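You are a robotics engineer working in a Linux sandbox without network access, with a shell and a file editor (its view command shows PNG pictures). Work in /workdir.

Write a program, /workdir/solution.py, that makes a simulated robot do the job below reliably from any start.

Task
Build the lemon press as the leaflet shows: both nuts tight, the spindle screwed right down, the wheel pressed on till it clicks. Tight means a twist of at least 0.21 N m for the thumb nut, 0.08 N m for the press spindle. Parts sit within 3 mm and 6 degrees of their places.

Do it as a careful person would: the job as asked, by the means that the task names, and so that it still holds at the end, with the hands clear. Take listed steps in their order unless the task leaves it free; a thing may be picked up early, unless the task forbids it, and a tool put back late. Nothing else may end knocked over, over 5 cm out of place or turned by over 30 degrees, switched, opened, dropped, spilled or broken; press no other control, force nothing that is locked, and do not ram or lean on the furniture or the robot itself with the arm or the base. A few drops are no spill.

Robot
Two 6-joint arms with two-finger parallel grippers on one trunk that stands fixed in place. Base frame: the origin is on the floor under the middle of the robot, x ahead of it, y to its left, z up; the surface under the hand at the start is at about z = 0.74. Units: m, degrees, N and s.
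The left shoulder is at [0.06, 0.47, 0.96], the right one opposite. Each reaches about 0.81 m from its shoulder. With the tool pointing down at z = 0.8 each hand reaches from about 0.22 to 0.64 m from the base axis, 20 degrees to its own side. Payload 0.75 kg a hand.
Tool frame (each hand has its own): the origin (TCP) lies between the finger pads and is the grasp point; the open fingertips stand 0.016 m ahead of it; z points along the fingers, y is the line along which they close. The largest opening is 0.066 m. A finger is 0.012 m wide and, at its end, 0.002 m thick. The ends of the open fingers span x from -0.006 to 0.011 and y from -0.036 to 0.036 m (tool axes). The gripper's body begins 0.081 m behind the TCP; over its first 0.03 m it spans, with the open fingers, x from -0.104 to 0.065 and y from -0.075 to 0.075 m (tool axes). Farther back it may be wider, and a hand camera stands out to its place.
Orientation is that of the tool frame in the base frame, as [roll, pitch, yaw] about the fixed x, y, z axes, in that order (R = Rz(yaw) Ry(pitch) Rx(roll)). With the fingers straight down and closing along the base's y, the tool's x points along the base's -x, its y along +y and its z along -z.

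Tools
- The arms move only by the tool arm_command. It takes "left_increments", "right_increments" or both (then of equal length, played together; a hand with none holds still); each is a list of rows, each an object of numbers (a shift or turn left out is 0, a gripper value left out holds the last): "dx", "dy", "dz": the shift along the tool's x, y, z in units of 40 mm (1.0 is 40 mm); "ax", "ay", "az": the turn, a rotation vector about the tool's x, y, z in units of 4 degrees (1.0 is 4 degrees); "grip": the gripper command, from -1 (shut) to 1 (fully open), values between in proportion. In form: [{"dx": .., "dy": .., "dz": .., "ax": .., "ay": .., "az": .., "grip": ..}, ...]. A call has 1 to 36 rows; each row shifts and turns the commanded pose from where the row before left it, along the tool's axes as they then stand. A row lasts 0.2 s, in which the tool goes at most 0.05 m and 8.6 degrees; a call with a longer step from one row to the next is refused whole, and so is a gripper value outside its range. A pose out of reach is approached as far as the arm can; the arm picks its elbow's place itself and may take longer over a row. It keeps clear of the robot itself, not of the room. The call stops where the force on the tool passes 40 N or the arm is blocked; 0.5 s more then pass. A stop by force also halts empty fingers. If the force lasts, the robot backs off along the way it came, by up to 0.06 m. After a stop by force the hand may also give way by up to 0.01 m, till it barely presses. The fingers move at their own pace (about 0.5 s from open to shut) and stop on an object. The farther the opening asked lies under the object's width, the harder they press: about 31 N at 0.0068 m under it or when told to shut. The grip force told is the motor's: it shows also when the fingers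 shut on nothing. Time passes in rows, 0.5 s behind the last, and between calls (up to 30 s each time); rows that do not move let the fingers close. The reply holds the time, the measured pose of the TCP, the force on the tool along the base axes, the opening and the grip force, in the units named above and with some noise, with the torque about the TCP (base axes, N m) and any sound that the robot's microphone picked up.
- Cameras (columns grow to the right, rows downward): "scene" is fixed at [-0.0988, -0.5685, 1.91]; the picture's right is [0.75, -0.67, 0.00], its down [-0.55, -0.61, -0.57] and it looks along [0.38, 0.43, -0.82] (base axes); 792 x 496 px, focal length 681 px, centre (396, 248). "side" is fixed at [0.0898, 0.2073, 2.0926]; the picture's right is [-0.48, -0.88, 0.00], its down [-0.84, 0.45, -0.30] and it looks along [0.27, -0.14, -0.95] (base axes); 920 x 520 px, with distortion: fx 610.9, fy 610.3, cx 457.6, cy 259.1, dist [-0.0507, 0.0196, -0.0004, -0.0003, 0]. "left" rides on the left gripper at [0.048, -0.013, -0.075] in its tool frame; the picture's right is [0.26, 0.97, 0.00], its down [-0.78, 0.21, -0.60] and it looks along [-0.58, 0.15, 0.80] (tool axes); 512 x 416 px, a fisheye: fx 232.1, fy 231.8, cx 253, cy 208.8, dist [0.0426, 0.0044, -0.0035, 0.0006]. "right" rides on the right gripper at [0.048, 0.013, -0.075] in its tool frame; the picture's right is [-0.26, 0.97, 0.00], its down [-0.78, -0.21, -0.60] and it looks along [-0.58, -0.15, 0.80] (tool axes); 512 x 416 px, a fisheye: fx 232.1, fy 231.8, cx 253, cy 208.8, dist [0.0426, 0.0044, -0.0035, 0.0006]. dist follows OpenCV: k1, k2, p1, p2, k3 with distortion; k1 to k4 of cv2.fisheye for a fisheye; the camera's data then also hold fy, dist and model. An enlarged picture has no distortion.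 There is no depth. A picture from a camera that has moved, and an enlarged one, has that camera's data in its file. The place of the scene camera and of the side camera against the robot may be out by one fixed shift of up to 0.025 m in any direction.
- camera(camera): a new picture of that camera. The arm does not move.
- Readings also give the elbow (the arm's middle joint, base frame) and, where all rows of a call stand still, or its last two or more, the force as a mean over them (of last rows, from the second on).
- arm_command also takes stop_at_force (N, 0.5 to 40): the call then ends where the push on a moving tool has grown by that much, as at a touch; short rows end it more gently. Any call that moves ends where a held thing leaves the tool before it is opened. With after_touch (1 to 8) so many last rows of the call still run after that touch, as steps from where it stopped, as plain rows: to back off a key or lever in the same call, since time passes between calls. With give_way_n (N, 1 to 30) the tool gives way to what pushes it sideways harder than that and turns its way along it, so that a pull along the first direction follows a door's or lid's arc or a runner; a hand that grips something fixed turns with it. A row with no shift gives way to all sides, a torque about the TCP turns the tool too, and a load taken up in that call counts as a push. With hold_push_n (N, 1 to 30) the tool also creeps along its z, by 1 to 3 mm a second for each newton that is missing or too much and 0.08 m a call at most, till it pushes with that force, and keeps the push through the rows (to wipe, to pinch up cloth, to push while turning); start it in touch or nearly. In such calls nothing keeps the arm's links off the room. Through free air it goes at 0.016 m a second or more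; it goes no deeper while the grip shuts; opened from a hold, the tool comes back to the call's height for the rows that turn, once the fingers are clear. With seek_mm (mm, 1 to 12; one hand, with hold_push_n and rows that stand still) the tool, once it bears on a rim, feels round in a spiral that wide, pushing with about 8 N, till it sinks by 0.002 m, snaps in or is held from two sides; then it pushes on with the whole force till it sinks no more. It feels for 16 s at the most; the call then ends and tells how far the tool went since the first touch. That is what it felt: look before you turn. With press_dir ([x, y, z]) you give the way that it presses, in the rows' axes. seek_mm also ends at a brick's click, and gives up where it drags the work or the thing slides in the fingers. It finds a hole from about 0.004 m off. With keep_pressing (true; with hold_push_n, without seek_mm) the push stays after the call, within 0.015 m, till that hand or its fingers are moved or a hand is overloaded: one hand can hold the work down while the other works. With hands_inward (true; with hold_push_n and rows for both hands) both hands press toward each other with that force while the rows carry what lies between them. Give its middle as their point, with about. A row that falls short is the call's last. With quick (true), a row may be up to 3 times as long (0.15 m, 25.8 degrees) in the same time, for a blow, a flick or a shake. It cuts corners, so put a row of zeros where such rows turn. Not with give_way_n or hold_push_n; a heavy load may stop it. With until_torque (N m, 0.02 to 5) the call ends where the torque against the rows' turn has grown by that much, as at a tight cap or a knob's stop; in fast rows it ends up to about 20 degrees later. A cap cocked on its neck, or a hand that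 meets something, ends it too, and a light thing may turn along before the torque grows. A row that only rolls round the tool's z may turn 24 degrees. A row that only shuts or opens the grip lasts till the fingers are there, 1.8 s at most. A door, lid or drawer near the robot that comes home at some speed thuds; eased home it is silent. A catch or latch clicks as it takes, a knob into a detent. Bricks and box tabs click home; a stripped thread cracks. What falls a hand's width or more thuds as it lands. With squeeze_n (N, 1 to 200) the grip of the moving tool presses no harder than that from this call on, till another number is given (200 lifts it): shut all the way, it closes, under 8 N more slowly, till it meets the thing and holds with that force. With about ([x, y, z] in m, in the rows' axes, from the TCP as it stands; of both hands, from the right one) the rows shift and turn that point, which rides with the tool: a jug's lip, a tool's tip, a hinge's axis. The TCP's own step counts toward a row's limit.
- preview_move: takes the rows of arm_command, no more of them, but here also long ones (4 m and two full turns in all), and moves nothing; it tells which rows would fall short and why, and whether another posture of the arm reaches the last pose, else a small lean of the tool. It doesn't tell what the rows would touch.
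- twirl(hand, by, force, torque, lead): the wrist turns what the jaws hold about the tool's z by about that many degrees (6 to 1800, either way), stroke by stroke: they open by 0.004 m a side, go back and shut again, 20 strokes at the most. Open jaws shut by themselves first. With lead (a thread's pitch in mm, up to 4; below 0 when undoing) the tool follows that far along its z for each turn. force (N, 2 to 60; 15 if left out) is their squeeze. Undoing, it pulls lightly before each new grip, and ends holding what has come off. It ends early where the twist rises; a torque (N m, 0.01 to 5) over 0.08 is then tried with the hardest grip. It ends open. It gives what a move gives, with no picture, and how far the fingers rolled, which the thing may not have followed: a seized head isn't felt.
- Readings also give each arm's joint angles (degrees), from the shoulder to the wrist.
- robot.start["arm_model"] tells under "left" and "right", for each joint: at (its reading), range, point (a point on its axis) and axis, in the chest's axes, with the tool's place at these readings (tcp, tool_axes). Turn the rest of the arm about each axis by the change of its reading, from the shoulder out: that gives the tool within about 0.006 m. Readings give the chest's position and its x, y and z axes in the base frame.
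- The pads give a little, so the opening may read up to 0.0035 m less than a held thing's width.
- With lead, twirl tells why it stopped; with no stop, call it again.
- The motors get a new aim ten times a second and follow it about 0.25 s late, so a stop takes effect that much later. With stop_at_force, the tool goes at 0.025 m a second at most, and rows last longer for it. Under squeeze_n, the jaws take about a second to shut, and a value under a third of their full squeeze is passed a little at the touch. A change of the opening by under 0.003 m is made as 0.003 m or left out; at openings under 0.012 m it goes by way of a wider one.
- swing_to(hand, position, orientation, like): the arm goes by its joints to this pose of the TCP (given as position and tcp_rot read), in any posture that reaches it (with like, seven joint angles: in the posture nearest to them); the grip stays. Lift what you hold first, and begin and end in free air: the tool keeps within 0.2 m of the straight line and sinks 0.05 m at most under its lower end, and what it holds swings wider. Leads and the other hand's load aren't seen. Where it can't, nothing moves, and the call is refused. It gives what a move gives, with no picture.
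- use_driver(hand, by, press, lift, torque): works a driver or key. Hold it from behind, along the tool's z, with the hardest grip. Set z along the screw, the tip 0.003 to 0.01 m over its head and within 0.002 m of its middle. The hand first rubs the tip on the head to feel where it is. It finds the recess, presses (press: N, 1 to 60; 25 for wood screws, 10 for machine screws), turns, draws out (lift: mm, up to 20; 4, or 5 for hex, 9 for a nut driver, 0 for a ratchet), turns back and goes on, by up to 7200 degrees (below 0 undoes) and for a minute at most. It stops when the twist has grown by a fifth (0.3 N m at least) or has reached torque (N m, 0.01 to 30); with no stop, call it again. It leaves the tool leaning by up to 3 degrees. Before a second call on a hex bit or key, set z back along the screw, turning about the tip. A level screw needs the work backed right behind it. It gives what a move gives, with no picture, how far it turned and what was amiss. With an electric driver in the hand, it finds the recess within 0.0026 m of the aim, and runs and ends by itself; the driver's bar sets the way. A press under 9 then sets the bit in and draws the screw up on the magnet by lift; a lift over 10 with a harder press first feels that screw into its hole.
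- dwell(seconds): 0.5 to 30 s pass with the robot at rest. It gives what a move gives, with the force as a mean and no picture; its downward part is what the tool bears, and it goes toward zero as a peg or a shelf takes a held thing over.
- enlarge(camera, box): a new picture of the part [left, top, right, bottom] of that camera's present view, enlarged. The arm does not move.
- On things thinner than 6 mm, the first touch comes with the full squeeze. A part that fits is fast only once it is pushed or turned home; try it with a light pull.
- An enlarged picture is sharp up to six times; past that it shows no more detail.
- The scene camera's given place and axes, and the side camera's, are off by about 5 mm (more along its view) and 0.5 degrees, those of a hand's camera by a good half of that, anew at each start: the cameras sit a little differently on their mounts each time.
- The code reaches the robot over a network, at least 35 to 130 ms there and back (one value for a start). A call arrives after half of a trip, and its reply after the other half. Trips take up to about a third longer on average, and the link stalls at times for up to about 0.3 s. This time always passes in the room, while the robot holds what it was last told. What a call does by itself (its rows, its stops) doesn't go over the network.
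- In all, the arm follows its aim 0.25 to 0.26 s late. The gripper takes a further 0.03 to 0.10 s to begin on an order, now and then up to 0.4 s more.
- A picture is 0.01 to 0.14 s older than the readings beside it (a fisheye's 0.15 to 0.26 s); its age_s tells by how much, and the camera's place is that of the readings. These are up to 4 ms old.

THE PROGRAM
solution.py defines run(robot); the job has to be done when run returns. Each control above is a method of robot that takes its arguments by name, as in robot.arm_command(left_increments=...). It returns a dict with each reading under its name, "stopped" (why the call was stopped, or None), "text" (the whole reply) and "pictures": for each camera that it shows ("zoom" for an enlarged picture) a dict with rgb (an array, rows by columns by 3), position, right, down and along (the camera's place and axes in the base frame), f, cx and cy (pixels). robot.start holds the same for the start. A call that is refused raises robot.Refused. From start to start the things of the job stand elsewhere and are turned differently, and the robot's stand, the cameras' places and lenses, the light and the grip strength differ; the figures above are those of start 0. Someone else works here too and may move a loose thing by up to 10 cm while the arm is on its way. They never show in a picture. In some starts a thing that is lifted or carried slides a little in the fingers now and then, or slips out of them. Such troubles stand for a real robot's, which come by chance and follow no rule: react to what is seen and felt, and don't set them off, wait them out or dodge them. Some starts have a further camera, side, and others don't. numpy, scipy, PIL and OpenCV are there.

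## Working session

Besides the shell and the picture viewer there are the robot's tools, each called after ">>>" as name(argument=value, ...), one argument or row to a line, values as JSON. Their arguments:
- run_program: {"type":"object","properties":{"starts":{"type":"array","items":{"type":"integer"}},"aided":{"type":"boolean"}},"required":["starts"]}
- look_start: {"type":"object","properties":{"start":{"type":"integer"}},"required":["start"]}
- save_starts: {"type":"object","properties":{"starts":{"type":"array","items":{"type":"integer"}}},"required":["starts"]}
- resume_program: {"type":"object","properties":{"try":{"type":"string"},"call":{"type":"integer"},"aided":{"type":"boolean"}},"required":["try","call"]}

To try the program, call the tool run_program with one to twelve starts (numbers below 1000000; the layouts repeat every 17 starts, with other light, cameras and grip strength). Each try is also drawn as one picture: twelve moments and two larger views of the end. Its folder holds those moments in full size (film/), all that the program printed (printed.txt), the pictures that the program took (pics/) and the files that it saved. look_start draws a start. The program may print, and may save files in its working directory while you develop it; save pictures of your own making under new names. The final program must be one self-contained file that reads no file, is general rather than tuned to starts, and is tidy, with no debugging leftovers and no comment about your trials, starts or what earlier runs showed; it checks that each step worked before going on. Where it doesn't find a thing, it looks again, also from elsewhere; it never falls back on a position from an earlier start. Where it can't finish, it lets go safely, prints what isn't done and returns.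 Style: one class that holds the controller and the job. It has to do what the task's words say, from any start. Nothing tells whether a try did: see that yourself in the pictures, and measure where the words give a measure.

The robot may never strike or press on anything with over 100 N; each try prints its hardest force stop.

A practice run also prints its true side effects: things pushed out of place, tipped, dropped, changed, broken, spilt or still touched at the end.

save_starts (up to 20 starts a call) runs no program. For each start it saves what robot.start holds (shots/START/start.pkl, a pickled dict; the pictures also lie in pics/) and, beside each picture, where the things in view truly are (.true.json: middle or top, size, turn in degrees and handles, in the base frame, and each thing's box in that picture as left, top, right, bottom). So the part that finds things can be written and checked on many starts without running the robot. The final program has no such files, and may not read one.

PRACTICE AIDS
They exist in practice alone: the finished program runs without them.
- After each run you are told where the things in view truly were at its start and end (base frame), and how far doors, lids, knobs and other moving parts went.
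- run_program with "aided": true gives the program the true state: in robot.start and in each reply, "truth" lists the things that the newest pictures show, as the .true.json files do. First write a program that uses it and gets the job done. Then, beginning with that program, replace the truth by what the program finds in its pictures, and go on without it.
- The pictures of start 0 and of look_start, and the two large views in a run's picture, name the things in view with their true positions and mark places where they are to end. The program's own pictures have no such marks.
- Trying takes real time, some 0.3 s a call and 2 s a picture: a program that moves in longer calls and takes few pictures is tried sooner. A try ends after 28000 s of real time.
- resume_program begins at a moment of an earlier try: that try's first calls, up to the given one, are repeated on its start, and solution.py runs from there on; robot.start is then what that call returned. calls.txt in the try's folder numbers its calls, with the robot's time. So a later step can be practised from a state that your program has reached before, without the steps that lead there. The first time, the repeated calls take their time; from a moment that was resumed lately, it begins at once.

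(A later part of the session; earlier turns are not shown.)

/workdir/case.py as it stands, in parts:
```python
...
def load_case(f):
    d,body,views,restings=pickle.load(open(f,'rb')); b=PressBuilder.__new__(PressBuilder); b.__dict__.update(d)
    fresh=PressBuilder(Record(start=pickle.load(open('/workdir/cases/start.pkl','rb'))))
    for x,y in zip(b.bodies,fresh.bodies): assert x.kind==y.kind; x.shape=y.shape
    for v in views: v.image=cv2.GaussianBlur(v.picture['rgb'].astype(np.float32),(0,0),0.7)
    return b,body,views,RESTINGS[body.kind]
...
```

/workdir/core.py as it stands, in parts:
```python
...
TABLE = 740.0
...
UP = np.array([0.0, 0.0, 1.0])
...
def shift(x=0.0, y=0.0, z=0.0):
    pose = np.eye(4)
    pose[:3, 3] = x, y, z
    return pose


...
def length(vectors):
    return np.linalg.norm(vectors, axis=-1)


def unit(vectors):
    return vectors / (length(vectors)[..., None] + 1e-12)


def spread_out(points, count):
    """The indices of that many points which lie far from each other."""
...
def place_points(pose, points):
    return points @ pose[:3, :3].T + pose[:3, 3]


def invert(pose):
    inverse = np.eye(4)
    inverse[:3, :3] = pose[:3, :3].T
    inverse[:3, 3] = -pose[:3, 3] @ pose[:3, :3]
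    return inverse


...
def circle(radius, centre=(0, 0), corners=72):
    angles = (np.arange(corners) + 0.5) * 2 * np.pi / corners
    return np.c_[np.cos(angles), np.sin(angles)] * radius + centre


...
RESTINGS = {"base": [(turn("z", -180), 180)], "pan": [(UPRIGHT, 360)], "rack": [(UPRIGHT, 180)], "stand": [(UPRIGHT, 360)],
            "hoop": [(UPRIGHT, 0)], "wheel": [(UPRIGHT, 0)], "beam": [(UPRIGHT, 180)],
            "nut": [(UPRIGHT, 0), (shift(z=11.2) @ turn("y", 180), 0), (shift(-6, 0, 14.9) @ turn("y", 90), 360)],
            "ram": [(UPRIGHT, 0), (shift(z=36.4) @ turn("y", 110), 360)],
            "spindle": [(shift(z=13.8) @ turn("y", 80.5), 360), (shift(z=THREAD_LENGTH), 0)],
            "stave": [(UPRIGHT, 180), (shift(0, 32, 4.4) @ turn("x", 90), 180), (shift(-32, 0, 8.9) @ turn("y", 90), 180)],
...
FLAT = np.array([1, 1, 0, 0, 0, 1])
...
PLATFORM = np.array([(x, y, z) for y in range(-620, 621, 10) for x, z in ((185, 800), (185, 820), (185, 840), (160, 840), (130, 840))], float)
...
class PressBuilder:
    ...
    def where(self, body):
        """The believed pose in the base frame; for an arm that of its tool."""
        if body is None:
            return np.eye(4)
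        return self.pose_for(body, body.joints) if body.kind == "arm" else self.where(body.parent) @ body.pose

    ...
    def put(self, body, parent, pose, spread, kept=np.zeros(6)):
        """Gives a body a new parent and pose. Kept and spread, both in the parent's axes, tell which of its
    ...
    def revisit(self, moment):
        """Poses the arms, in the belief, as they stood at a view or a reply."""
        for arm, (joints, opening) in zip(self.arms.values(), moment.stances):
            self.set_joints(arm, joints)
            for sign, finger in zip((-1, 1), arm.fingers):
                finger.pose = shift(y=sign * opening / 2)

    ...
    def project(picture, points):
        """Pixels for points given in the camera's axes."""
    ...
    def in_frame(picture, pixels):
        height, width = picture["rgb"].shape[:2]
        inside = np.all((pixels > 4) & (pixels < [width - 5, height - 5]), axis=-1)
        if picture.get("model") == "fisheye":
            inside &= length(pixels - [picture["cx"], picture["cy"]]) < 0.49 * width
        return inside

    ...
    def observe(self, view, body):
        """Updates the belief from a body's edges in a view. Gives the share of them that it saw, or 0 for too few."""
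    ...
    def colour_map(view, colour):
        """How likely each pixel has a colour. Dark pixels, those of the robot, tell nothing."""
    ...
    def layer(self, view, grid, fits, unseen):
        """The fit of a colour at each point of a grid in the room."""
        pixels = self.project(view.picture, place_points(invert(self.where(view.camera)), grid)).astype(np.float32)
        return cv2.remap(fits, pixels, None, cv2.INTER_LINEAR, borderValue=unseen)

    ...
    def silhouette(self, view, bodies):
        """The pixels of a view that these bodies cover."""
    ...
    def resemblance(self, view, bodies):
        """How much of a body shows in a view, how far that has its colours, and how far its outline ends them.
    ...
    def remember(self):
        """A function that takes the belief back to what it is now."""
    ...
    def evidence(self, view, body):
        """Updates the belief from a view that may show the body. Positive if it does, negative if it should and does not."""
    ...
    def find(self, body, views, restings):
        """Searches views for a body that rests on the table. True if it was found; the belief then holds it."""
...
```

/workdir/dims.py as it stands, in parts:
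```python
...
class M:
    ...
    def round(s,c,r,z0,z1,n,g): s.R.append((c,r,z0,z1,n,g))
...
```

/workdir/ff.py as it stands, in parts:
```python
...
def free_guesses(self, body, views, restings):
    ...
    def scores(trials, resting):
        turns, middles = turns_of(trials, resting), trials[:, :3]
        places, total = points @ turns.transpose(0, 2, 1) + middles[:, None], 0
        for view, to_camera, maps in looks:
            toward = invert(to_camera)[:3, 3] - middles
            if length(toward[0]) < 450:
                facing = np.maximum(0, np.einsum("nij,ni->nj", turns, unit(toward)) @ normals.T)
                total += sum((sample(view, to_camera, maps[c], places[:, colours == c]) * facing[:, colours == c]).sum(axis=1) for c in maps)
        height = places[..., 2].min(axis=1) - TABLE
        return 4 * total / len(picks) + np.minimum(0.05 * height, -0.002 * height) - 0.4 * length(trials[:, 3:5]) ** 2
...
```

```bash
cd /workdir && cat build.py && cat > src/47_tumbled.py <<'EOF'

    # ----------------------------------------------------------------------------------- finding what has fallen

    def novelty(self, view, body):
        """Maps for each of a body's colours how far a pixel speaks for it (1) or against it (-1).
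        A colour tells little where a known thing, the clutter or a wide surface explains it as well."""
        def odds(colour):
            return self.colour_map(view, colour) / (1.02 - self.colour_map(view, colour))

        self.revisit(view)
        known, covered, cluttered = np.zeros((3, *view.image.shape[:2]), np.float32)
        for other in self.bodies:
            if other.kind in RESTINGS and other is not body:
                outline = cv2.dilate(self.silhouette(view, [other]), np.ones((5, 5)))
                known = np.max([known] + [outline * odds(colour) for colour in set(other.shape.colours)], axis=0)
                covered = np.maximum(covered, outline)
        pixels = self.project(view.picture, place_points(invert(self.where(view.camera)), self.clutter))
        cluttered[tuple(np.int32(pixels[self.in_frame(view.picture, pixels)]).T[::-1])] = 0.7
        cluttered, maps = cv2.morphologyEx(cluttered, cv2.MORPH_CLOSE, np.ones((25, 25))), {}
        for colour in set(body.shape.colours):
            wide = cv2.morphologyEx(cv2.blur(odds(colour), (9, 9)), cv2.MORPH_OPEN, np.ones((int(7 * body.shape.half.min()),) * 2))
            chance = odds(colour) / (odds(colour) + np.max([known, cluttered * odds(colour), 2 * wide], axis=0) + 1)
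            vote = np.maximum(2 * chance - 1, 0.4 * covered - 1) * (1 - self.colour_map(view, "dark"))
            maps[colour] = cv2.GaussianBlur(vote, (0, 0), 1.2)
        return Record(picture=view.picture, camera=Record(kind="camera", parent=None, pose=self.where(view.camera)), maps=maps)

    def hot_spots(self, body, novelties, count):
        """The points on or over the table at which the views agree most that the body's colours are new."""
        grid = np.stack(np.meshgrid(np.arange(self.front, 800, 5), np.arange(-700, self.left_edge, 5), indexing="ij"), axis=-1)
        heights, layers = np.arange(5, 100, 12), []
        for height in heights:
            points = np.dstack([grid, np.full(grid.shape[:2], TABLE + height)])
            votes = sum(self.layer(seen, points, np.max(list(seen.maps.values()), axis=0), 0)
                        * (length(points - seen.camera.pose[:3, 3]) < 450) for seen in novelties)
            layers.append(cv2.GaussianBlur(np.float32(np.maximum(0, votes) ** 2), (0, 0), body.shape.radius / 20) * (1 - height / 200))
        heat = np.max(layers, axis=0) * (cKDTree(self.clutter[:, :2]).query(grid)[0] > 8)
        for _ in range(count):
            peak = np.unravel_index(heat.argmax(), heat.shape)
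            heat[length(grid - grid[peak]) < body.shape.radius + 10] = 0
            yield np.r_[grid[peak], TABLE + heights[np.argmax(layers, axis=0)[peak]]]

    def likeness(self, body, novelties):
        """A function that tells how well the body, with its middle at each of some points and turned by each of some
        rotations, explains the new colours. It rather lies low, and not under the table."""
        shape = body.shape
        picks = spread_out(shape.skin, 90)
        points, normals, colours = shape.skin[picks] - shape.middle, shape.normals[picks], shape.colours[picks]

        def scores(middles, rotations):
            places, total = points @ rotations.transpose(0, 2, 1) + middles[:, None], 0
            for seen in novelties:
                toward = seen.camera.pose[:3, 3] - middles
                facing = np.maximum(0, np.einsum("nij,ni->nj", rotations, unit(toward)) @ normals.T) * (length(toward[0]) < 450)
                for colour, votes in seen.maps.items():
                    total += np.sum(self.layer(seen, places[:, colours == colour], votes, 0) * facing[:, colours == colour], axis=1)
            height = places[..., 2].min(axis=1) - TABLE
            return 4 * total / len(picks) + np.minimum(0.05 * height, -0.002 * height)
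        return scores

    @staticmethod
    def evolve(body, likeness, spot, resting):
        """The likeliest pose near a spot, and near one way to rest, by keeping the best of ever closer random trials."""
        def rotations(trials):
            tilts, spins = Rotation.from_rotvec(trials[:, 3:] * [1, 1, 0]), Rotation.from_rotvec(trials[:, 3:] * UP)
            return (tilts * spins).as_matrix() @ resting[:3, :3]

        scatter, radius = np.random.default_rng(0).normal, body.shape.radius
        trials = np.r_[spot, 0, 0, 0] + scatter(0, [0.4 * radius, 0.4 * radius, 8, 0.25, 0.25, 9], (1200, 6))
        for step in np.geomspace(0.25, 0.02, 13):
            scores = likeness(trials[:, :3], rotations(trials)) - 0.4 * length(trials[:, 3:5]) ** 2
            trials = trials[np.argsort(-scores)[:20]]
            trials = np.vstack([trials, trials.repeat(10, axis=0) + scatter(0, step * np.repeat([0.7 * radius, 1], 3), (200, 6))])
        pose = shift(*trials[0, :3])
        pose[:3, :3] = rotations(trials)[0]
        return scores.max(), pose @ shift(*-body.shape.middle)

    def tumbled_guesses(self, body, views, restings):
        """The likeliest distinct poses of a body that may lie on or lean against other things, as (score, pose)."""
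        novelties = [self.novelty(view, body) for view in views]
        likeness, clutter, found = self.likeness(body, novelties), cKDTree(self.clutter[:, :2]), []
        guesses = [self.evolve(body, likeness, spot, resting) for spot in self.hot_spots(body, novelties, 4) for resting, _ in restings]
        for score, pose in sorted(guesses, key=lambda guess: -guess[0]):
            middle = place_points(pose, body.shape.middle)
            if clutter.query(middle[:2])[0] > 8 and all(length(place_points(pose - other, body.shape.middle)) > 6
                                                         or abs(pose[:3, 2] @ other[:3, 2]) < 0.97 for _, other in found):
                found.append((score, pose))
        self.revisit(self.latest)
        return found[:4], likeness

    def edge_support(self, body, views, pose, spread):
        """Fits a body to the views from about a pose, and tells how well its edges then show."""
        recall = self.remember()
        for scale in (1, 0.5):
            recall()
            self.put(body, None, pose, scale * np.array(spread))
            support = []
            for view in views:
                self.revisit(view)
                if length(self.where(view.camera)[:3, 3] - place_points(pose, body.shape.middle)) < 450:
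                    support.append(max(self.observe(view, body) - 0.5, -0.15) * self.resemblance(view, [body])[0])
            pose = body.pose
        self.revisit(self.latest)
        return support
EOF
python3 build.py && cat > t70.py <<'EOF'
# flat vs free on all dumped cases
from case import *
import os
for f in sys.argv[1:]:
    b, body, views, rest = load_case(f); name=os.path.basename(f)[:-4]
    if body.kind in('pan','base','rack','stand') or len(b.clutter)<=len(PLATFORM): continue
    t0=time.time(); recall=b.remember(); ev=b.evidence; 
    G,lk=b.tumbled_guesses(body,views,rest); t1=time.time()
    def L(p): return float(lk(place_points(p,body.shape.middle)[None],p[None,:3,:3])[0])
    def D(p): return f'{place_points(p,body.shape.middle).round().astype(int)} {p[:3,2].round(2)}'
    print(name,len(views),'views',f'{t1-t0:.1f}s')
    if b.find(body,views,rest):
        p=body.pose; e=sum(b.evidence(v,body) for v in views); recall(); E=b.edge_support(body,views,p,FLAT*[2,2,0,0,0,3])
        print(f'   FLAT ev {e:.2f} L {L(p):.2f} E {sum(E):.2f}',np.round(E,2) if len(E)<4 else '',D(p))
    recall()
    for s,p in G[:3]:
        if s<.3 or s<G[0][0]*.6: break
        E=b.edge_support(body,views,p,[4,4,6,6,6,6]); print(f'   free s {s:.2f} L {L(body.pose):.2f} E {sum(E):.2f}',np.round(E,2) if len(E)<4 else '',D(p),D(body.pose)); recall()
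    sys.stdout.flush()
EOF
export OMP_NUM_THREADS=1 OPENBLAS_NUM_THREADS=1
(timeout 570 python3 t70.py cases/021*.pkl cases/022*.pkl > v/o1.txt 2>&1 & timeout 570 python3 t70.py cases/023*.pkl > v/o2.txt 2>&1; wait); cat v/o2.txt
```

```text
import glob,sys
def core(): return ''.join(open(f).read() for f in sorted(glob.glob('/workdir/src/*.py')))
if __name__=='__main__':
    s=core(); open('/workdir/core.py','w').write(s)
    if len(sys.argv)>1: open('/workdir/solution.py','w').write(s+''.join('\n\n'+open(f).read() for f in sys.argv[1:]))
023_start79_hoop_551 3 views 1.3s
   FLAT ev 1.61 L 1.49 E 0.83 [0.3  0.24 0.3 ] [556 300 748] [0. 0. 1.]
   free s 1.63 L 1.26 E 0.88 [0.32 0.27 0.28] [554 298 757] [0.08 0.18 0.98] [556 300 744] [-0.02 -0.02  1.  ]
023_start79_nut_67 3 views 3.2s
   FLAT ev 2.41 L 3.71 E 0.78 [0.27 0.27 0.24] [323  78 746] [0. 0. 1.]
   free s 3.77 L 3.56 E 1.01 [0.27 0.5  0.25] [323  78 749] [-0.01  0.02  1.  ] [322  79 745] [ 0.1  -0.01  0.99]
   free s 3.09 L 1.46 E 0.18 [ 0.48 -0.15 -0.15] [322  78 750] [0.25 0.37 0.9 ] [326  73 732] [-0.22  0.27  0.94]
023_start79_ram_624 3 views 2.0s
   FLAT ev 1.80 L 0.89 E 0.76 [0.23 0.24 0.29] [567 470 774] [0. 0. 1.]
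   free s 1.55 L 1.34 E 0.85 [0.24 0.28 0.33] [568 472 776] [-0.06 -0.02  1.  ] [567 470 773] [-0. -0.  1.]
023_start79_tube_700 3 views 2.0s
   free s 2.36 L 2.20 E 0.91 [0.36 0.12 0.43] [ 526 -164  762] [-0.93  0.22 -0.31] [ 527 -164  759] [-0.9   0.22 -0.38]
   free s 1.61 L 1.06 E 0.50 [0.23 0.23 0.04] [630  -2 755] [-0.19  0.97  0.14] [644  -6 746] [-0.3   0.94  0.18]
   free s 1.60 L 0.76 E 0.87 [0.38 0.4  0.08] [633  17 752] [-0.12  0.99  0.08] [655  -1 739] [-0.16  0.98  0.1 ]
023_start79_tube_731 14 views 9.7s
   FLAT ev 0.19 L 1.36 E 0.16  [640 314 749] [-0.  1.  0.]
   free s 5.04 L 1.48 E -0.16  [ 526 -165  762] [-0.92  0.23 -0.32] [ 522 -175  764] [-0.78  0.38 -0.5 ]
023_start80_hoop_404 3 views 1.2s
   FLAT ev 2.61 L 1.18 E 1.44 [0.48 0.48 0.47] [526 300 748] [0. 0. 1.]
   free s 1.38 L 1.14 E 1.47 [0.5  0.48 0.48] [525 299 753] [ 0.11 -0.03  0.99] [525 300 745] [-0.01  0.01  1.  ]
023_start80_ram_444 3 views 2.2s
   FLAT ev 1.11 L 1.08 E 0.84 [0.32 0.13 0.4 ] [445 456 774] [0. 0. 1.]
   free s 1.54 L 1.34 E 0.88 [0.35 0.14 0.39] [445 458 775] [-0.03 -0.02  1.  ] [445 457 773] [-0.01 -0.01  1.  ]
   free s 0.93 L 0.37 E -0.22 [-0.15 -0.08  0.01] [439 465 770] [ 0.33  0.94 -0.09] [451 460 766] [ 0.64  0.71 -0.28]
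023_start80_spindle_877 3 views 1.9s
   free s 0.54 L 0.48 E 0.21 [0.06 0.08 0.06] [299 -57 767] [-0.14 -0.98 -0.1 ] [297 -59 767] [-0.16 -0.95 -0.26]
023_start80_spindle_907 14 views 9.0s
   free s 2.41 L 2.43 E -0.75  [561 512 752] [0.96 0.22 0.16] [561 512 752] [0.96 0.22 0.16]
   free s 2.29 L 2.37 E -0.75  [544 506 772] [ 0.43 -0.02  0.9 ] [544 506 772] [ 0.43 -0.02  0.9 ]
023_start80_spindle_933 12 views 9.6s
023_start81_nut_65 3 views 3.0s
   FLAT ev 2.49 L 2.85 E 1.24 [0.43 0.37 0.43] [309 103 746] [0. 0. 1.]
   free s 2.90 L 2.73 E 1.32 [0.42 0.5  0.4 ] [309 103 746] [-0.04 -0.07  1.  ] [309 103 743] [ 0.01 -0.05  1.  ]
   free s 2.11 L 2.02 E 0.73 [0.49 0.02 0.22] [309 103 746] [-0.28 -0.08  0.96] [308 104 746] [-0.48  0.35  0.8 ]
023_start82_hoop_416 3 views 1.5s
   FLAT ev 2.57 L 1.08 E 1.44 [0.49 0.48 0.46] [455 302 748] [0. 0. 1.]
   free s 1.30 L 1.08 E 1.45 [0.49 0.49 0.48] [455 302 755] [ 0.15 -0.05  0.99] [454 302 745] [0.01 0.01 1.  ]
023_start82_ram_457 3 views 2.4s
   FLAT ev 0.97 L 0.88 E 0.37 [0.24 0.   0.13] [461 415 765] [-0.93  0.17 -0.34]
   free s 1.10 L 1.00 E 0.38 [ 0.26 -0.01  0.13] [460 417 763] [-0.92  0.17 -0.35] [461 416 762] [-0.92  0.18 -0.36]
023_start83_hoop_384 3 views 1.3s
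   FLAT ev 2.57 L 0.99 E 1.45 [0.5  0.48 0.47] [494 199 748] [0. 0. 1.]
   free s 1.28 L 1.02 E 1.47 [0.49 0.49 0.48] [493 199 756] [ 0.17 -0.05  0.98] [493 200 744] [0.01 0.   1.  ]
023_start83_ram_430 3 views 2.2s
   free s 1.72 L 1.54 E 0.96 [0.36 0.19 0.41] [429 119 779] [0.11 0.18 0.98] [424 120 781] [0.14 0.26 0.95]
   free s 1.52 L 0.55 E -0.00 [ 0.03 -0.03 -0.01] [430 117 763] [ 0.85  0.38 -0.36] [442 123 752] [ 0.9   0.4  -0.17]
   free s 1.07 L 0.84 E -0.28 [-0.15  0.02 -0.15] [409 101 769] [ 0.33 -0.78 -0.53] [424 105 762] [ 0.56 -0.58 -0.59]
023_start83_ram_460 14 views 9.9s
   free s 3.13 L 2.83 E 1.63  [425 120 786] [0.13 0.29 0.95] [424 120 780] [0.14 0.26 0.95]
   free s 1.97 L 0.86 E -0.61  [413 103 761] [ 0.07 -0.95 -0.31] [423  93 743] [ 0.11 -0.95 -0.3 ]
023_start83_ram_486 12 views 8.4s
   free s 1.86 L 1.77 E 1.11  [426 121 783] [0.14 0.27 0.95] [424 121 782] [0.14 0.27 0.95]
023_start84_beam_540 3 views 1.4s
   FLAT ev 2.12 L 2.02 E 1.19 [0.47 0.41 0.3 ] [ 508 -140  750] [0. 0. 1.]
   free s 2.42 L 2.02 E 1.21 [0.47 0.43 0.3 ] [ 512 -145  752] [0.17 0.   0.99] [ 508 -141  750] [-0. -0.  1.]
   free s 2.09 L 1.98 E 1.20 [0.47 0.43 0.29] [ 510 -126  751] [ 0.07 -0.    1.  ] [ 508 -139  750] [-0. -0.  1.]
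023_start84_nut_685 3 views 2.7s
   FLAT ev 3.72 L 3.53 E 1.36 [0.46 0.48 0.42] [ 426 -201  746] [0. 0. 1.]
   free s 3.59 L 3.51 E 1.04 [0.49 0.37 0.18] [ 425 -201  747] [-0.19 -0.08  0.98] [ 424 -202  750] [-0.44 -0.19  0.88]
   free s 3.12 L 3.48 E 1.12 [0.5  0.37 0.25] [ 424 -202  752] [-0.62 -0.36  0.69] [ 424 -202  750] [-0.44 -0.21  0.87]
   free s 2.23 L 2.14 E 0.05 [ 0.04  0.04 -0.03] [ 425 -201  747] [-0.05 -0.07 -1.  ] [ 426 -201  745] [-0.08 -0.01 -1.  ]
023_start84_ram_452 3 views 2.3s
   FLAT ev 2.25 L 1.01 E 0.96 [0.29 0.36 0.31] [521 491 774] [0. 0. 1.]
   free s 1.60 L 1.49 E 0.99 [0.32 0.36 0.31] [523 492 774] [-0.01  0.    1.  ] [521 491 774] [-0.01 -0.    1.  ]
023_start84_spindle_809 3 views 2.1s
   free s 1.43 L 1.35 E 0.18 [ 0.11  0.14 -0.08] [ 789 -255  752] [-0.11 -0.99  0.12] [ 785 -257  755] [-0.13 -0.97  0.18]
023_start84_spindle_840 14 views 8.9s
   free s 0.99 L 0.70 E -0.21  [ 535 -544  758] [-0.78 -0.6   0.17] [ 531 -543  755] [-0.66 -0.69  0.31]
023_start84_spindle_866 12 views 8.1s
   free s 0.53 L 0.47 E -0.54  [587  23 754] [-0.04 -0.96  0.26] [588  20 752] [-0.08 -0.98  0.19]
   free s 0.47 L 0.54 E -0.23  [587 -28 757] [-0.07  0.92  0.39] [588 -29 753] [-0.34  0.84  0.43]
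   free s 0.38 L 0.52 E -0.12  [584 -10 760] [-0.09 -0.86  0.5 ] [580   6 764] [-0.2  -0.94  0.29]
023_start85_hoop_401 3 views 1.5s
   FLAT ev 2.27 L 0.91 E 1.23 [0.46 0.34 0.42] [490 153 748] [0. 0. 1.]
   free s 1.39 L 1.23 E 1.40 [0.45 0.49 0.46] [490 152 758] [ 0.18 -0.15  0.97] [490 153 751] [0.11 0.06 0.99]
023_start85_tube_514 3 views 2.1s
   free s 2.48 L 1.27 E 0.80 [0.3  0.33 0.17] [ 590 -271  749] [ 0.39  0.92 -0.01] [ 588 -270  743] [0.42 0.91 0.  ]
023_start85_tube_545 14 views 10.0s
   FLAT ev 0.56 L 2.19 E 1.10  [ 585 -270  749] [0.42 0.91 0.  ]
   free s 3.52 L 2.10 E 0.92  [ 590 -271  750] [ 0.41  0.91 -0.  ] [ 587 -271  746] [ 0.45  0.89 -0.06]
023_start85_tube_571 12 views 7.1s
   free s 3.07 L 1.58 E 1.02  [ 590 -271  750] [0.37 0.93 0.01] [ 591 -271  742] [0.41 0.91 0.01]
   free s 2.12 L 1.30 E 0.91  [ 586 -269  756] [-0.52 -0.84  0.18] [ 593 -271  739] [-0.37 -0.93 -0.06]
023_start86_hoop_430 3 views 1.3s
   free s 0.92 L 0.89 E 0.66 [0.27 0.17 0.21] [414 108 763] [0.16 0.29 0.94] [415 108 760] [0.18 0.26 0.95]
023_start86_hoop_460 14 views 6.1s
   free s 2.21 L 2.15 E 1.53  [415 109 766] [0.27 0.31 0.91] [415 108 764] [0.2  0.29 0.94]
023_start86_hoop_486 12 views 4.3s
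   free s 1.07 L 0.96 E 1.31  [416 109 766] [0.24 0.31 0.92] [415 107 763] [0.21 0.28 0.94]
023_start87_hoop_452 3 views 1.4s
   FLAT ev 0.55 L 1.34 E 0.14 [-0.08  0.29 -0.06] [414 234 748] [0. 0. 1.]
   free s 1.63 L 1.34 E 1.12 [0.38 0.37 0.38] [413 234 763] [0.3  0.13 0.94] [413 234 755] [ 0.16 -0.11  0.98]
023_start87_hoop_460 3 views 1.3s
   FLAT ev 0.53 L 1.06 E 0.08 [-0.03 -0.1   0.21] [414 234 748] [0. 0. 1.]
   free s 1.39 L 1.31 E 1.24 [0.4  0.42 0.42] [413 234 759] [ 0.22 -0.1   0.97] [413 234 756] [ 0.16 -0.12  0.98]
023_start87_hoop_468 3 views 1.3s
   FLAT ev 0.47 L 1.09 E 0.01 [-0.06 -0.08  0.16] [414 233 748] [0. 0. 1.]
   free s 1.41 L 1.30 E 1.22 [0.4  0.41 0.41] [414 233 761] [ 0.27 -0.12  0.96] [413 234 756] [ 0.16 -0.12  0.98]
023_start87_hoop_476 3 views 1.3s
   FLAT ev 0.53 L 1.09 E 0.08 [-0.04 -0.07  0.19] [414 233 748] [0. 0. 1.]
   free s 1.40 L 1.29 E 1.24 [0.4  0.43 0.42] [413 234 761] [ 0.25 -0.15  0.96] [413 234 756] [ 0.16 -0.12  0.98]
023_start88_beam_623 3 views 1.3s
   FLAT ev 1.90 L 1.83 E 1.18 [0.4  0.48 0.3 ] [ 561 -393  750] [0. 0. 1.]
   free s 2.06 L 1.80 E 1.10 [0.4  0.48 0.22] [ 553 -397  756] [-0.04 -0.17  0.98] [ 559 -394  750] [ 0.   -0.03  1.  ]
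   free s 1.94 L 1.64 E 1.11 [0.41 0.49 0.22] [ 575 -395  753] [-0.01 -0.05  1.  ] [ 563 -392  750] [ 0.   -0.03  1.  ]
023_start88_hoop_376 3 views 1.3s
   FLAT ev 2.58 L 1.35 E 1.20 [0.39 0.4  0.41] [480 217 748] [0. 0. 1.]
   free s 1.54 L 1.32 E 1.07 [0.33 0.38 0.36] [479 217 752] [0.09 0.06 0.99] [479 218 746] [-0.    0.01  1.  ]
023_start88_nut_707 3 views 3.3s
   FLAT ev 2.30 L 3.54 E 0.82 [0.37 0.18 0.27] [274 217 746] [0. 0. 1.]
   free s 3.60 L 3.42 E 0.89 [0.4  0.23 0.25] [274 217 747] [-0.03 -0.05  1.  ] [274 217 743] [0.   0.01 1.  ]
   free s 2.81 L 3.44 E 0.86 [0.41 0.21 0.24] [275 217 749] [-0.31 -0.09  0.95] [275 217 743] [-0.01  0.    1.  ]
023_start88_ram_418 3 views 2.1s
   FLAT ev 2.10 L 1.07 E 0.86 [0.25 0.32 0.3 ] [468 416 774] [0. 0. 1.]
   free s 1.58 L 1.46 E 0.88 [0.26 0.31 0.31] [471 416 776] [-0.04 -0.02  1.  ] [469 416 774] [-0.01 -0.    1.  ]
023_start88_ram_436 3 views 2.8s
   FLAT ev 2.18 L 0.94 E 0.97 [0.31 0.35 0.32] [473 418 774] [0. 0. 1.]
   free s 1.60 L 1.46 E 0.97 [0.3  0.35 0.31] [476 419 775] [-0.03  0.01  1.  ] [474 418 774] [-0.01  0.    1.  ]
023_start88_tube_519 3 views 2.2s
   free s 2.41 L 0.70 E 0.14 [ 0.18  0.01 -0.05] [ 568 -293  749] [ 0.88  0.48 -0.  ] [ 565 -290  737] [0.86 0.51 0.05]
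023_start88_tube_550 14 views 9.9s
   FLAT ev 1.21 L 3.09 E 0.23  [ 568 -293  749] [0.86 0.51 0.  ]
   free s 3.22 L 1.65 E -0.08  [ 570 -293  749] [ 0.88  0.48 -0.  ] [ 576 -294  736] [0.89 0.46 0.04]
023_start88_wheel_1082 3 views 1.3s
   FLAT ev 1.05 L 1.42 E 0.83 [0.33 0.34 0.16] [ 383 -379  752] [0. 0. 1.]
   free s 1.68 L 1.40 E 0.76 [0.31 0.31 0.14] [ 383 -381  755] [ 0.03 -0.14  0.99] [ 383 -379  752] [-0.   -0.02  1.  ]
```

```bash
cd /workdir && grep -v "^   FLAT ev [12]\." v/o1.txt | awk '/views/{h=$0;next} {if(h!=""){print h;h=""} print}' | cut -c1-170 | grep -B1 -A3 -E "stave|tube|spindle|nut_73|nut_50" | head -120; cat > t71.py <<'EOF'
from case import *
b, body, views, rest = load_case(sys.argv[1]); pts=np.array(eval(sys.argv[2]),float)
ims=[]
for v in views[:3]:
    b.revisit(v); im=v.picture['rgb'][...,::-1].copy(); tc=invert(b.where(v.camera))
    c=b.clutter[b.clutter[:,2]<TABLE+10]; px=b.project(v.picture,place_points(tc,c-7*UP))
    for x,y in np.int32(px[b.in_frame(v.picture,px)]): im[y,x]=0,0,255
    for x,y in np.int32(b.project(v.picture,place_points(tc,pts))): cv2.circle(im,(int(x),int(y)),4,(255,0,255),1)
    ims.append(im)
cv2.imwrite('v/a.png',np.hstack(ims)); print(cKDTree(b.clutter[:,:2]).query(pts[:,:2])[0])
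EOF
python3 t71.py cases/023_start79_tube_700.pkl "[[630,-2,755],[633,17,752],[526,-164,762]]"
```

```text
   free s 3.11 L 3.38 E 0.88 [0.43 0.24 0.21] [455 484 751] [-0.54  0.19  0.82] [457 484 743] [-0.17 -0.01  0.98]
021_start53_nut_50 3 views 3.9s
   free s 3.34 L 3.21 E 0.96 [0.42 0.34 0.2 ] [377 152 747] [-0.12  0.03  0.99] [378 151 742] [-0.09  0.04  1.  ]
   free s 2.79 L 2.91 E 0.75 [0.45 0.14 0.16] [377 151 749] [-0.61  0.17  0.77] [378 151 743] [-0.58  0.29  0.76]
021_start60_beam_496 3 views 1.5s
--
   free s 2.10 L 1.93 E 1.16 [0.47 0.36 0.33] [ 490 -127  751] [0.   0.01 1.  ] [ 489 -141  749] [ 0.01 -0.    1.  ]
021_start67_tube_480 3 views 2.3s
   free s 1.56 L 1.43 E 0.03 [ 0.17  0.01 -0.15] [588 -24 754] [-0.15  0.98  0.14] [586 -22 756] [-0.26  0.95  0.19]
   free s 1.55 L 1.23 E -0.22 [-0.03 -0.1  -0.09] [588  14 753] [-0.12  0.99  0.11] [592  14 753] [-0.14  0.98  0.14]
   free s 0.97 L 0.89 E -0.01 [ 0.1  -0.15  0.04] [572 -37 774] [-0.51  0.6   0.62] [572 -36 778] [-0.54  0.54  0.64]
021_start67_tube_511 14 views 9.3s
   FLAT ev 0.72 L 3.71 E 0.75  [ 390 -290  749] [-0.88  0.48  0.  ]
   free s 4.46 L 2.35 E 0.49  [ 390 -293  748] [ 0.9  -0.45 -0.01] [ 387 -299  748] [ 0.88 -0.47  0.03]
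021_start67_tube_537 12 views 7.8s
   FLAT ev 0.33 L 1.56 E 0.36  [ 391 -289  749] [-0.88  0.48  0.  ]
   free s 2.54 L 1.30 E -0.28  [587  66 752] [ 0.07  0.99 -0.07] [579  61 772] [-0.11  0.98  0.14]
   free s 2.14 L 1.47 E 0.39  [ 389 -293  749] [-0.9   0.45 -0.01] [ 390 -293  740] [-0.88  0.47 -0.03]
--
   free s 2.99 L 3.53 E 0.76 [0.38 0.27 0.1 ] [ 460 -215  750] [-0.46  0.11  0.88] [ 460 -216  749] [-0.28  0.2   0.94]
022_start68_spindle_880 3 views 2.4s
   FLAT ev 0.81 L 0.48 E 0.33 [ 0.3   0.03 -0.  ] [ 507 -290  752] [-0.17  0.97  0.17]
   free s 0.60 L 0.20 E 0.34 [ 0.3   0.04 -0.  ] [ 507 -293  755] [-0.16  0.99 -0.03] [ 510 -294  745] [-0.17  0.97  0.16]
   free s 0.43 L -0.44 E -0.31 [-0.05 -0.15 -0.11] [623 113 756] [-0.21  0.91  0.36] [628 115 779] [-0.24  0.97  0.08]
--
   free s 1.94 L 1.69 E 1.00 [0.32 0.36 0.32] [591 469 775] [-0.04 -0.01  1.  ] [589 468 773] [-0.  0.  1.]
022_start69_spindle_1008 3 views 2.1s
   free s 0.91 L 0.52 E 0.73 [0.41 0.15 0.16] [352 193 775] [-0.26  0.11  0.96] [350 193 769] [-0.15  0.06  0.99]
022_start69_spindle_1037 14 views 10.3s
   free s 2.96 L 3.03 E -0.73  [547 541 774] [ 0.39 -0.11  0.92] [547 541 774] [ 0.39 -0.11  0.92]
   free s 1.98 L 1.99 E -0.45 [-0.15 -0.15 -0.15] [569 555 752] [0.94 0.28 0.18] [569 555 752] [0.94 0.28 0.18]
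022_start69_spindle_1063 12 views 9.7s
   FLAT ev 0.19 L 0.21 E 0.31  [347 194 776] [0. 0. 1.]
   free s 2.59 L 2.59 E -0.59  [537 575 752] [ 0.35 -0.92  0.2 ] [537 575 752] [ 0.35 -0.92  0.2 ]
   free s 2.47 L 2.50 E -0.60  [513 549 774] [0.26 0.03 0.97] [513 549 774] [0.26 0.03 0.97]
022_start69_spindle_951 3 views 2.3s
   free s 1.67 L 1.55 E 0.93 [0.22 0.33 0.38] [ 471 -215  751] [-0.67  0.72  0.19] [ 471 -214  749] [-0.65  0.74  0.19]
022_start70_nut_73 3 views 3.0s
   free s 2.45 L 2.35 E 0.81 [0.42 0.07 0.32] [297 -32 747] [ 0.1  -0.07  0.99] [296 -32 745] [ 0.1  -0.1   0.99]
   free s 2.10 L 1.49 E 0.41 [ 0.23 -0.02  0.21] [298 -33 754] [ 0.77 -0.37  0.52] [295 -30 739] [ 0.82 -0.34  0.46]
022_start70_stave_228 3 views 3.1s
   free s 0.67 L 0.62 E 0.56 [0.17 0.12 0.28] [316 350 760] [-0.29  0.95  0.07] [316 349 764] [-0.23  0.97  0.02]
   free s 0.66 L 0.63 E 0.65 [0.17 0.13 0.34] [315 352 754] [-0.28  0.95  0.13] [316 349 762] [-0.24  0.97  0.1 ]
   free s 0.52 L 0.15 E 0.27 [ 0.17 -0.03  0.13] [318 343 771] [-0.16  0.43  0.89] [312 367 766] [-0.28  0.88  0.39]
022_start70_stave_258 14 views 12.7s
   free s 0.70 L 0.65 E 1.13  [317 348 764] [-0.23  0.97  0.09] [316 348 763] [-0.23  0.97  0.01]
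022_start70_stave_284 12 views 10.5s
   free s 0.36 L 0.36 E -0.15 [-0.15] [ 667 -633  745] [-0.98  0.21 -0.02] [ 667 -633  745] [-0.98  0.21 -0.02]
   free s 0.30 L 0.31 E -0.15 [-0.15] [ 658 -628  773] [ 0.06 -0.14  0.99] [ 658 -628  773] [ 0.06 -0.14  0.99]
022_start71_nut_50 3 views 3.3s
   free s 3.69 L 3.42 E 1.01 [0.5  0.26 0.25] [287 189 746] [ 0.05 -0.01  1.  ] [287 189 743] [-0.12  0.12  0.99]
   free s 3.18 L 3.43 E 1.01 [0.5  0.26 0.25] [287 189 751] [-0.52  0.22  0.83] [288 188 743] [-0.12  0.12  0.99]
022_start71_tube_460 3 views 2.3s
   FLAT ev 0.82 L 1.72 E 0.50 [0.13 0.25 0.12] [ 571 -240  749] [0.87 0.5  0.  ]
   free s 1.72 L 1.23 E -0.05 [-0.07 -0.02  0.05] [ 571 -238  749] [ 0.88  0.47 -0.01] [ 571 -237  745] [0.88 0.46 0.08]
   free s 1.65 L 1.56 E -0.17 [-0.08 -0.03 -0.06] [ 632 -128  754] [-0.99  0.08 -0.12] [ 632 -127  756] [-0.99  0.07 -0.11]
--
   free s 3.02 L 3.31 E 1.04 [0.5  0.29 0.25] [ 336 -155  749] [0.18 0.28 0.94] [ 337 -155  740] [-0.14 -0.11  0.98]
022_start72_tube_554 3 views 2.3s
   FLAT ev 0.57 L 0.76 E -0.05 [-0.01 -0.04] [555  36 749] [1. 0. 0.]
   free s 1.06 L 0.56 E -0.07 [ 0.16 -0.15 -0.08] [542  58 781] [0.34 0.52 0.78] [556  53 765] [0.57 0.58 0.58]
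   free s 0.85 L -0.16 E -0.06 [-0.03 -0.03] [560  36 751] [ 1.   -0.04 -0.03] [557  36 741] [ 0.99 -0.07 -0.07]
--
   free s 1.67 L 2.08 E 0.56 [ 0.32 -0.    0.24] [291 -56 752] [ 0.27 -0.56  0.79] [292 -56 752] [ 0.24 -0.38  0.89]
022_start73_stave_414 3 views 2.8s
   FLAT ev 0.76 L 2.01 E 0.36 [0.16 0.16 0.04] [307 323 744] [0.82 0.57 0.  ]
   free s 2.01 L 1.80 E 0.52 [0.27 0.05 0.2 ] [307 324 745] [0.82 0.58 0.02] [307 323 743] [0.82 0.57 0.06]
022_start74_hoop_455 3 views 1.3s
   free s 1.55 L 1.13 E 1.23 [0.27 0.49 0.47] [539 188 753] [ 0.11 -0.03  0.99] [538 189 746] [-0.02  0.    1.  ]
022_start74_nut_50 3 views 3.1s
   free s 3.35 L 3.26 E 0.87 [0.28 0.25 0.34] [379  58 747] [0.03 0.12 0.99] [379  58 746] [ 0.   -0.02  1.  ]
022_start74_nut_84 3 views 2.9s
   free s 3.62 L 3.42 E 1.02 [0.5  0.23 0.3 ] [320 -30 747] [ 0.08 -0.06  0.99] [319 -29 743] [ 0.04 -0.08  1.  ]
--
   free s 1.71 L 1.53 E 0.98 [0.37 0.35 0.26] [629 323 776] [-0.06  0.01  1.  ] [628 324 774] [-0.  0.  1.]
022_start74_tube_573 3 views 1.9s
   FLAT ev 0.33 L 1.47 E 0.20 [0.01 0.03 0.16] [ 409 -148  749] [ 1.   -0.01  0.  ]
   free s 2.30 L 0.53 E 0.49 [0.2  0.09 0.19] [ 407 -143  749] [-1.    0.03  0.01] [ 411 -147  739] [-1.    0.01 -0.03]
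022_start75_nut_54 3 views 2.5s
--
   free s 2.39 L 2.91 E 1.12 [0.5  0.21 0.41] [329  36 750] [0.02 0.34 0.94] [328  35 743] [0.03 0.2  0.98]
022_start75_stave_404 3 views 2.5s
   free s 0.39 L 0.18 E -0.00 [ 0.15 -0.   -0.15] [399 310 787] [0.04 0.12 0.99] [396 308 802] [-0.07 -0.05  1.  ]
022_start75_stave_434 14 views 12.1s
   free s 1.53 L -0.44 E -0.69  [399 308 789] [0.04 0.06 1.  ] [393 307 768] [-0.16 -0.23  0.96]
022_start75_stave_460 12 views 10.9s
   free s 0.61 L 0.52 E 0.08  [399 311 788] [0.03 0.1  0.99] [400 312 787] [ 0.01 -0.05  1.  ]
022_start76_nut_74 3 views 3.0s
   free s 3.76 L 3.39 E 0.98 [0.5  0.29 0.18] [ 302 -185  747] [-0.02  0.04  1.  ] [ 303 -185  741] [-0.16 -0.07  0.98]
   free s 3.01 L 3.26 E 1.02 [0.5  0.3  0.22] [ 302 -185  750] [-0.45 -0.07  0.89] [ 304 -185  741] [-0.17 -0.08  0.98]
022_start76_stave_232 3 views 3.4s
   free s 2.91 L 2.72 E 0.50 [0.3  0.13 0.07] [427 381 749] [-0.98 -0.17 -0.13] [427 381 748] [-0.95 -0.17 -0.26]
   free s 2.46 L 2.81 E 0.58 [0.27 0.19 0.13] [424 382 755] [0.93 0.14 0.35] [427 381 747] [0.94 0.18 0.29]
022_start76_stave_262 14 views 11.4s
   free s 5.75 L 5.47 E 1.76  [423 382 751] [0.95 0.22 0.23] [424 381 754] [0.94 0.18 0.29]
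022_start76_stave_288 12 views 11.2s
   free s 3.56 L 2.78 E 0.54  [425 381 751] [-0.96 -0.2  -0.2 ] [425 379 749] [-0.93 -0.18 -0.32]
022_start78_nut_56 3 views 3.4s
   free s 3.46 L 3.21 E 0.31 [ 0.32  0.01 -0.02] [314 -57 747] [-0.09 -0.08  0.99] [314 -57 747] [-0.29 -0.34  0.9 ]
   free s 2.78 L 3.12 E 0.30 [ 0.33  0.06 -0.09] [315 -57 748] [-0.47 -0.17  0.86] [315 -58 747] [-0.32 -0.38  0.87]
022_start78_stave_429 3 views 3.2s
   free s 0.41 L 0.19 E 0.04 [-0.    0.04 -0.  ] [ 242 -107  834] [ 0.02 -0.22  0.98] [259 -99 833] [ 0.37 -0.16  0.92]
   free s 0.41 L 0.43 E -0.16 [-0.01 -0.15 -0.  ] [ 231 -101  822] [-0.75  0.64 -0.2 ] [ 231 -101  822] [-0.75  0.64 -0.2 ]
   free s 0.37 L 0.29 E 0.31 [-0.   -0.    0.31] [272 390 746] [-0.88  0.48  0.03] [272 387 746] [-0.93  0.37  0.06]
022_start78_stave_459 14 views 11.1s
   FLAT ev 0.63 L 1.54 E 0.79  [272 388 744] [ 0.91 -0.41  0.  ]
   free s 1.96 L 1.63 E 0.73  [270 391 747] [ 0.89 -0.45 -0.06] [271 390 743] [ 0.91 -0.41 -0.  ]
[ 14.14  11.05 159.96]
```

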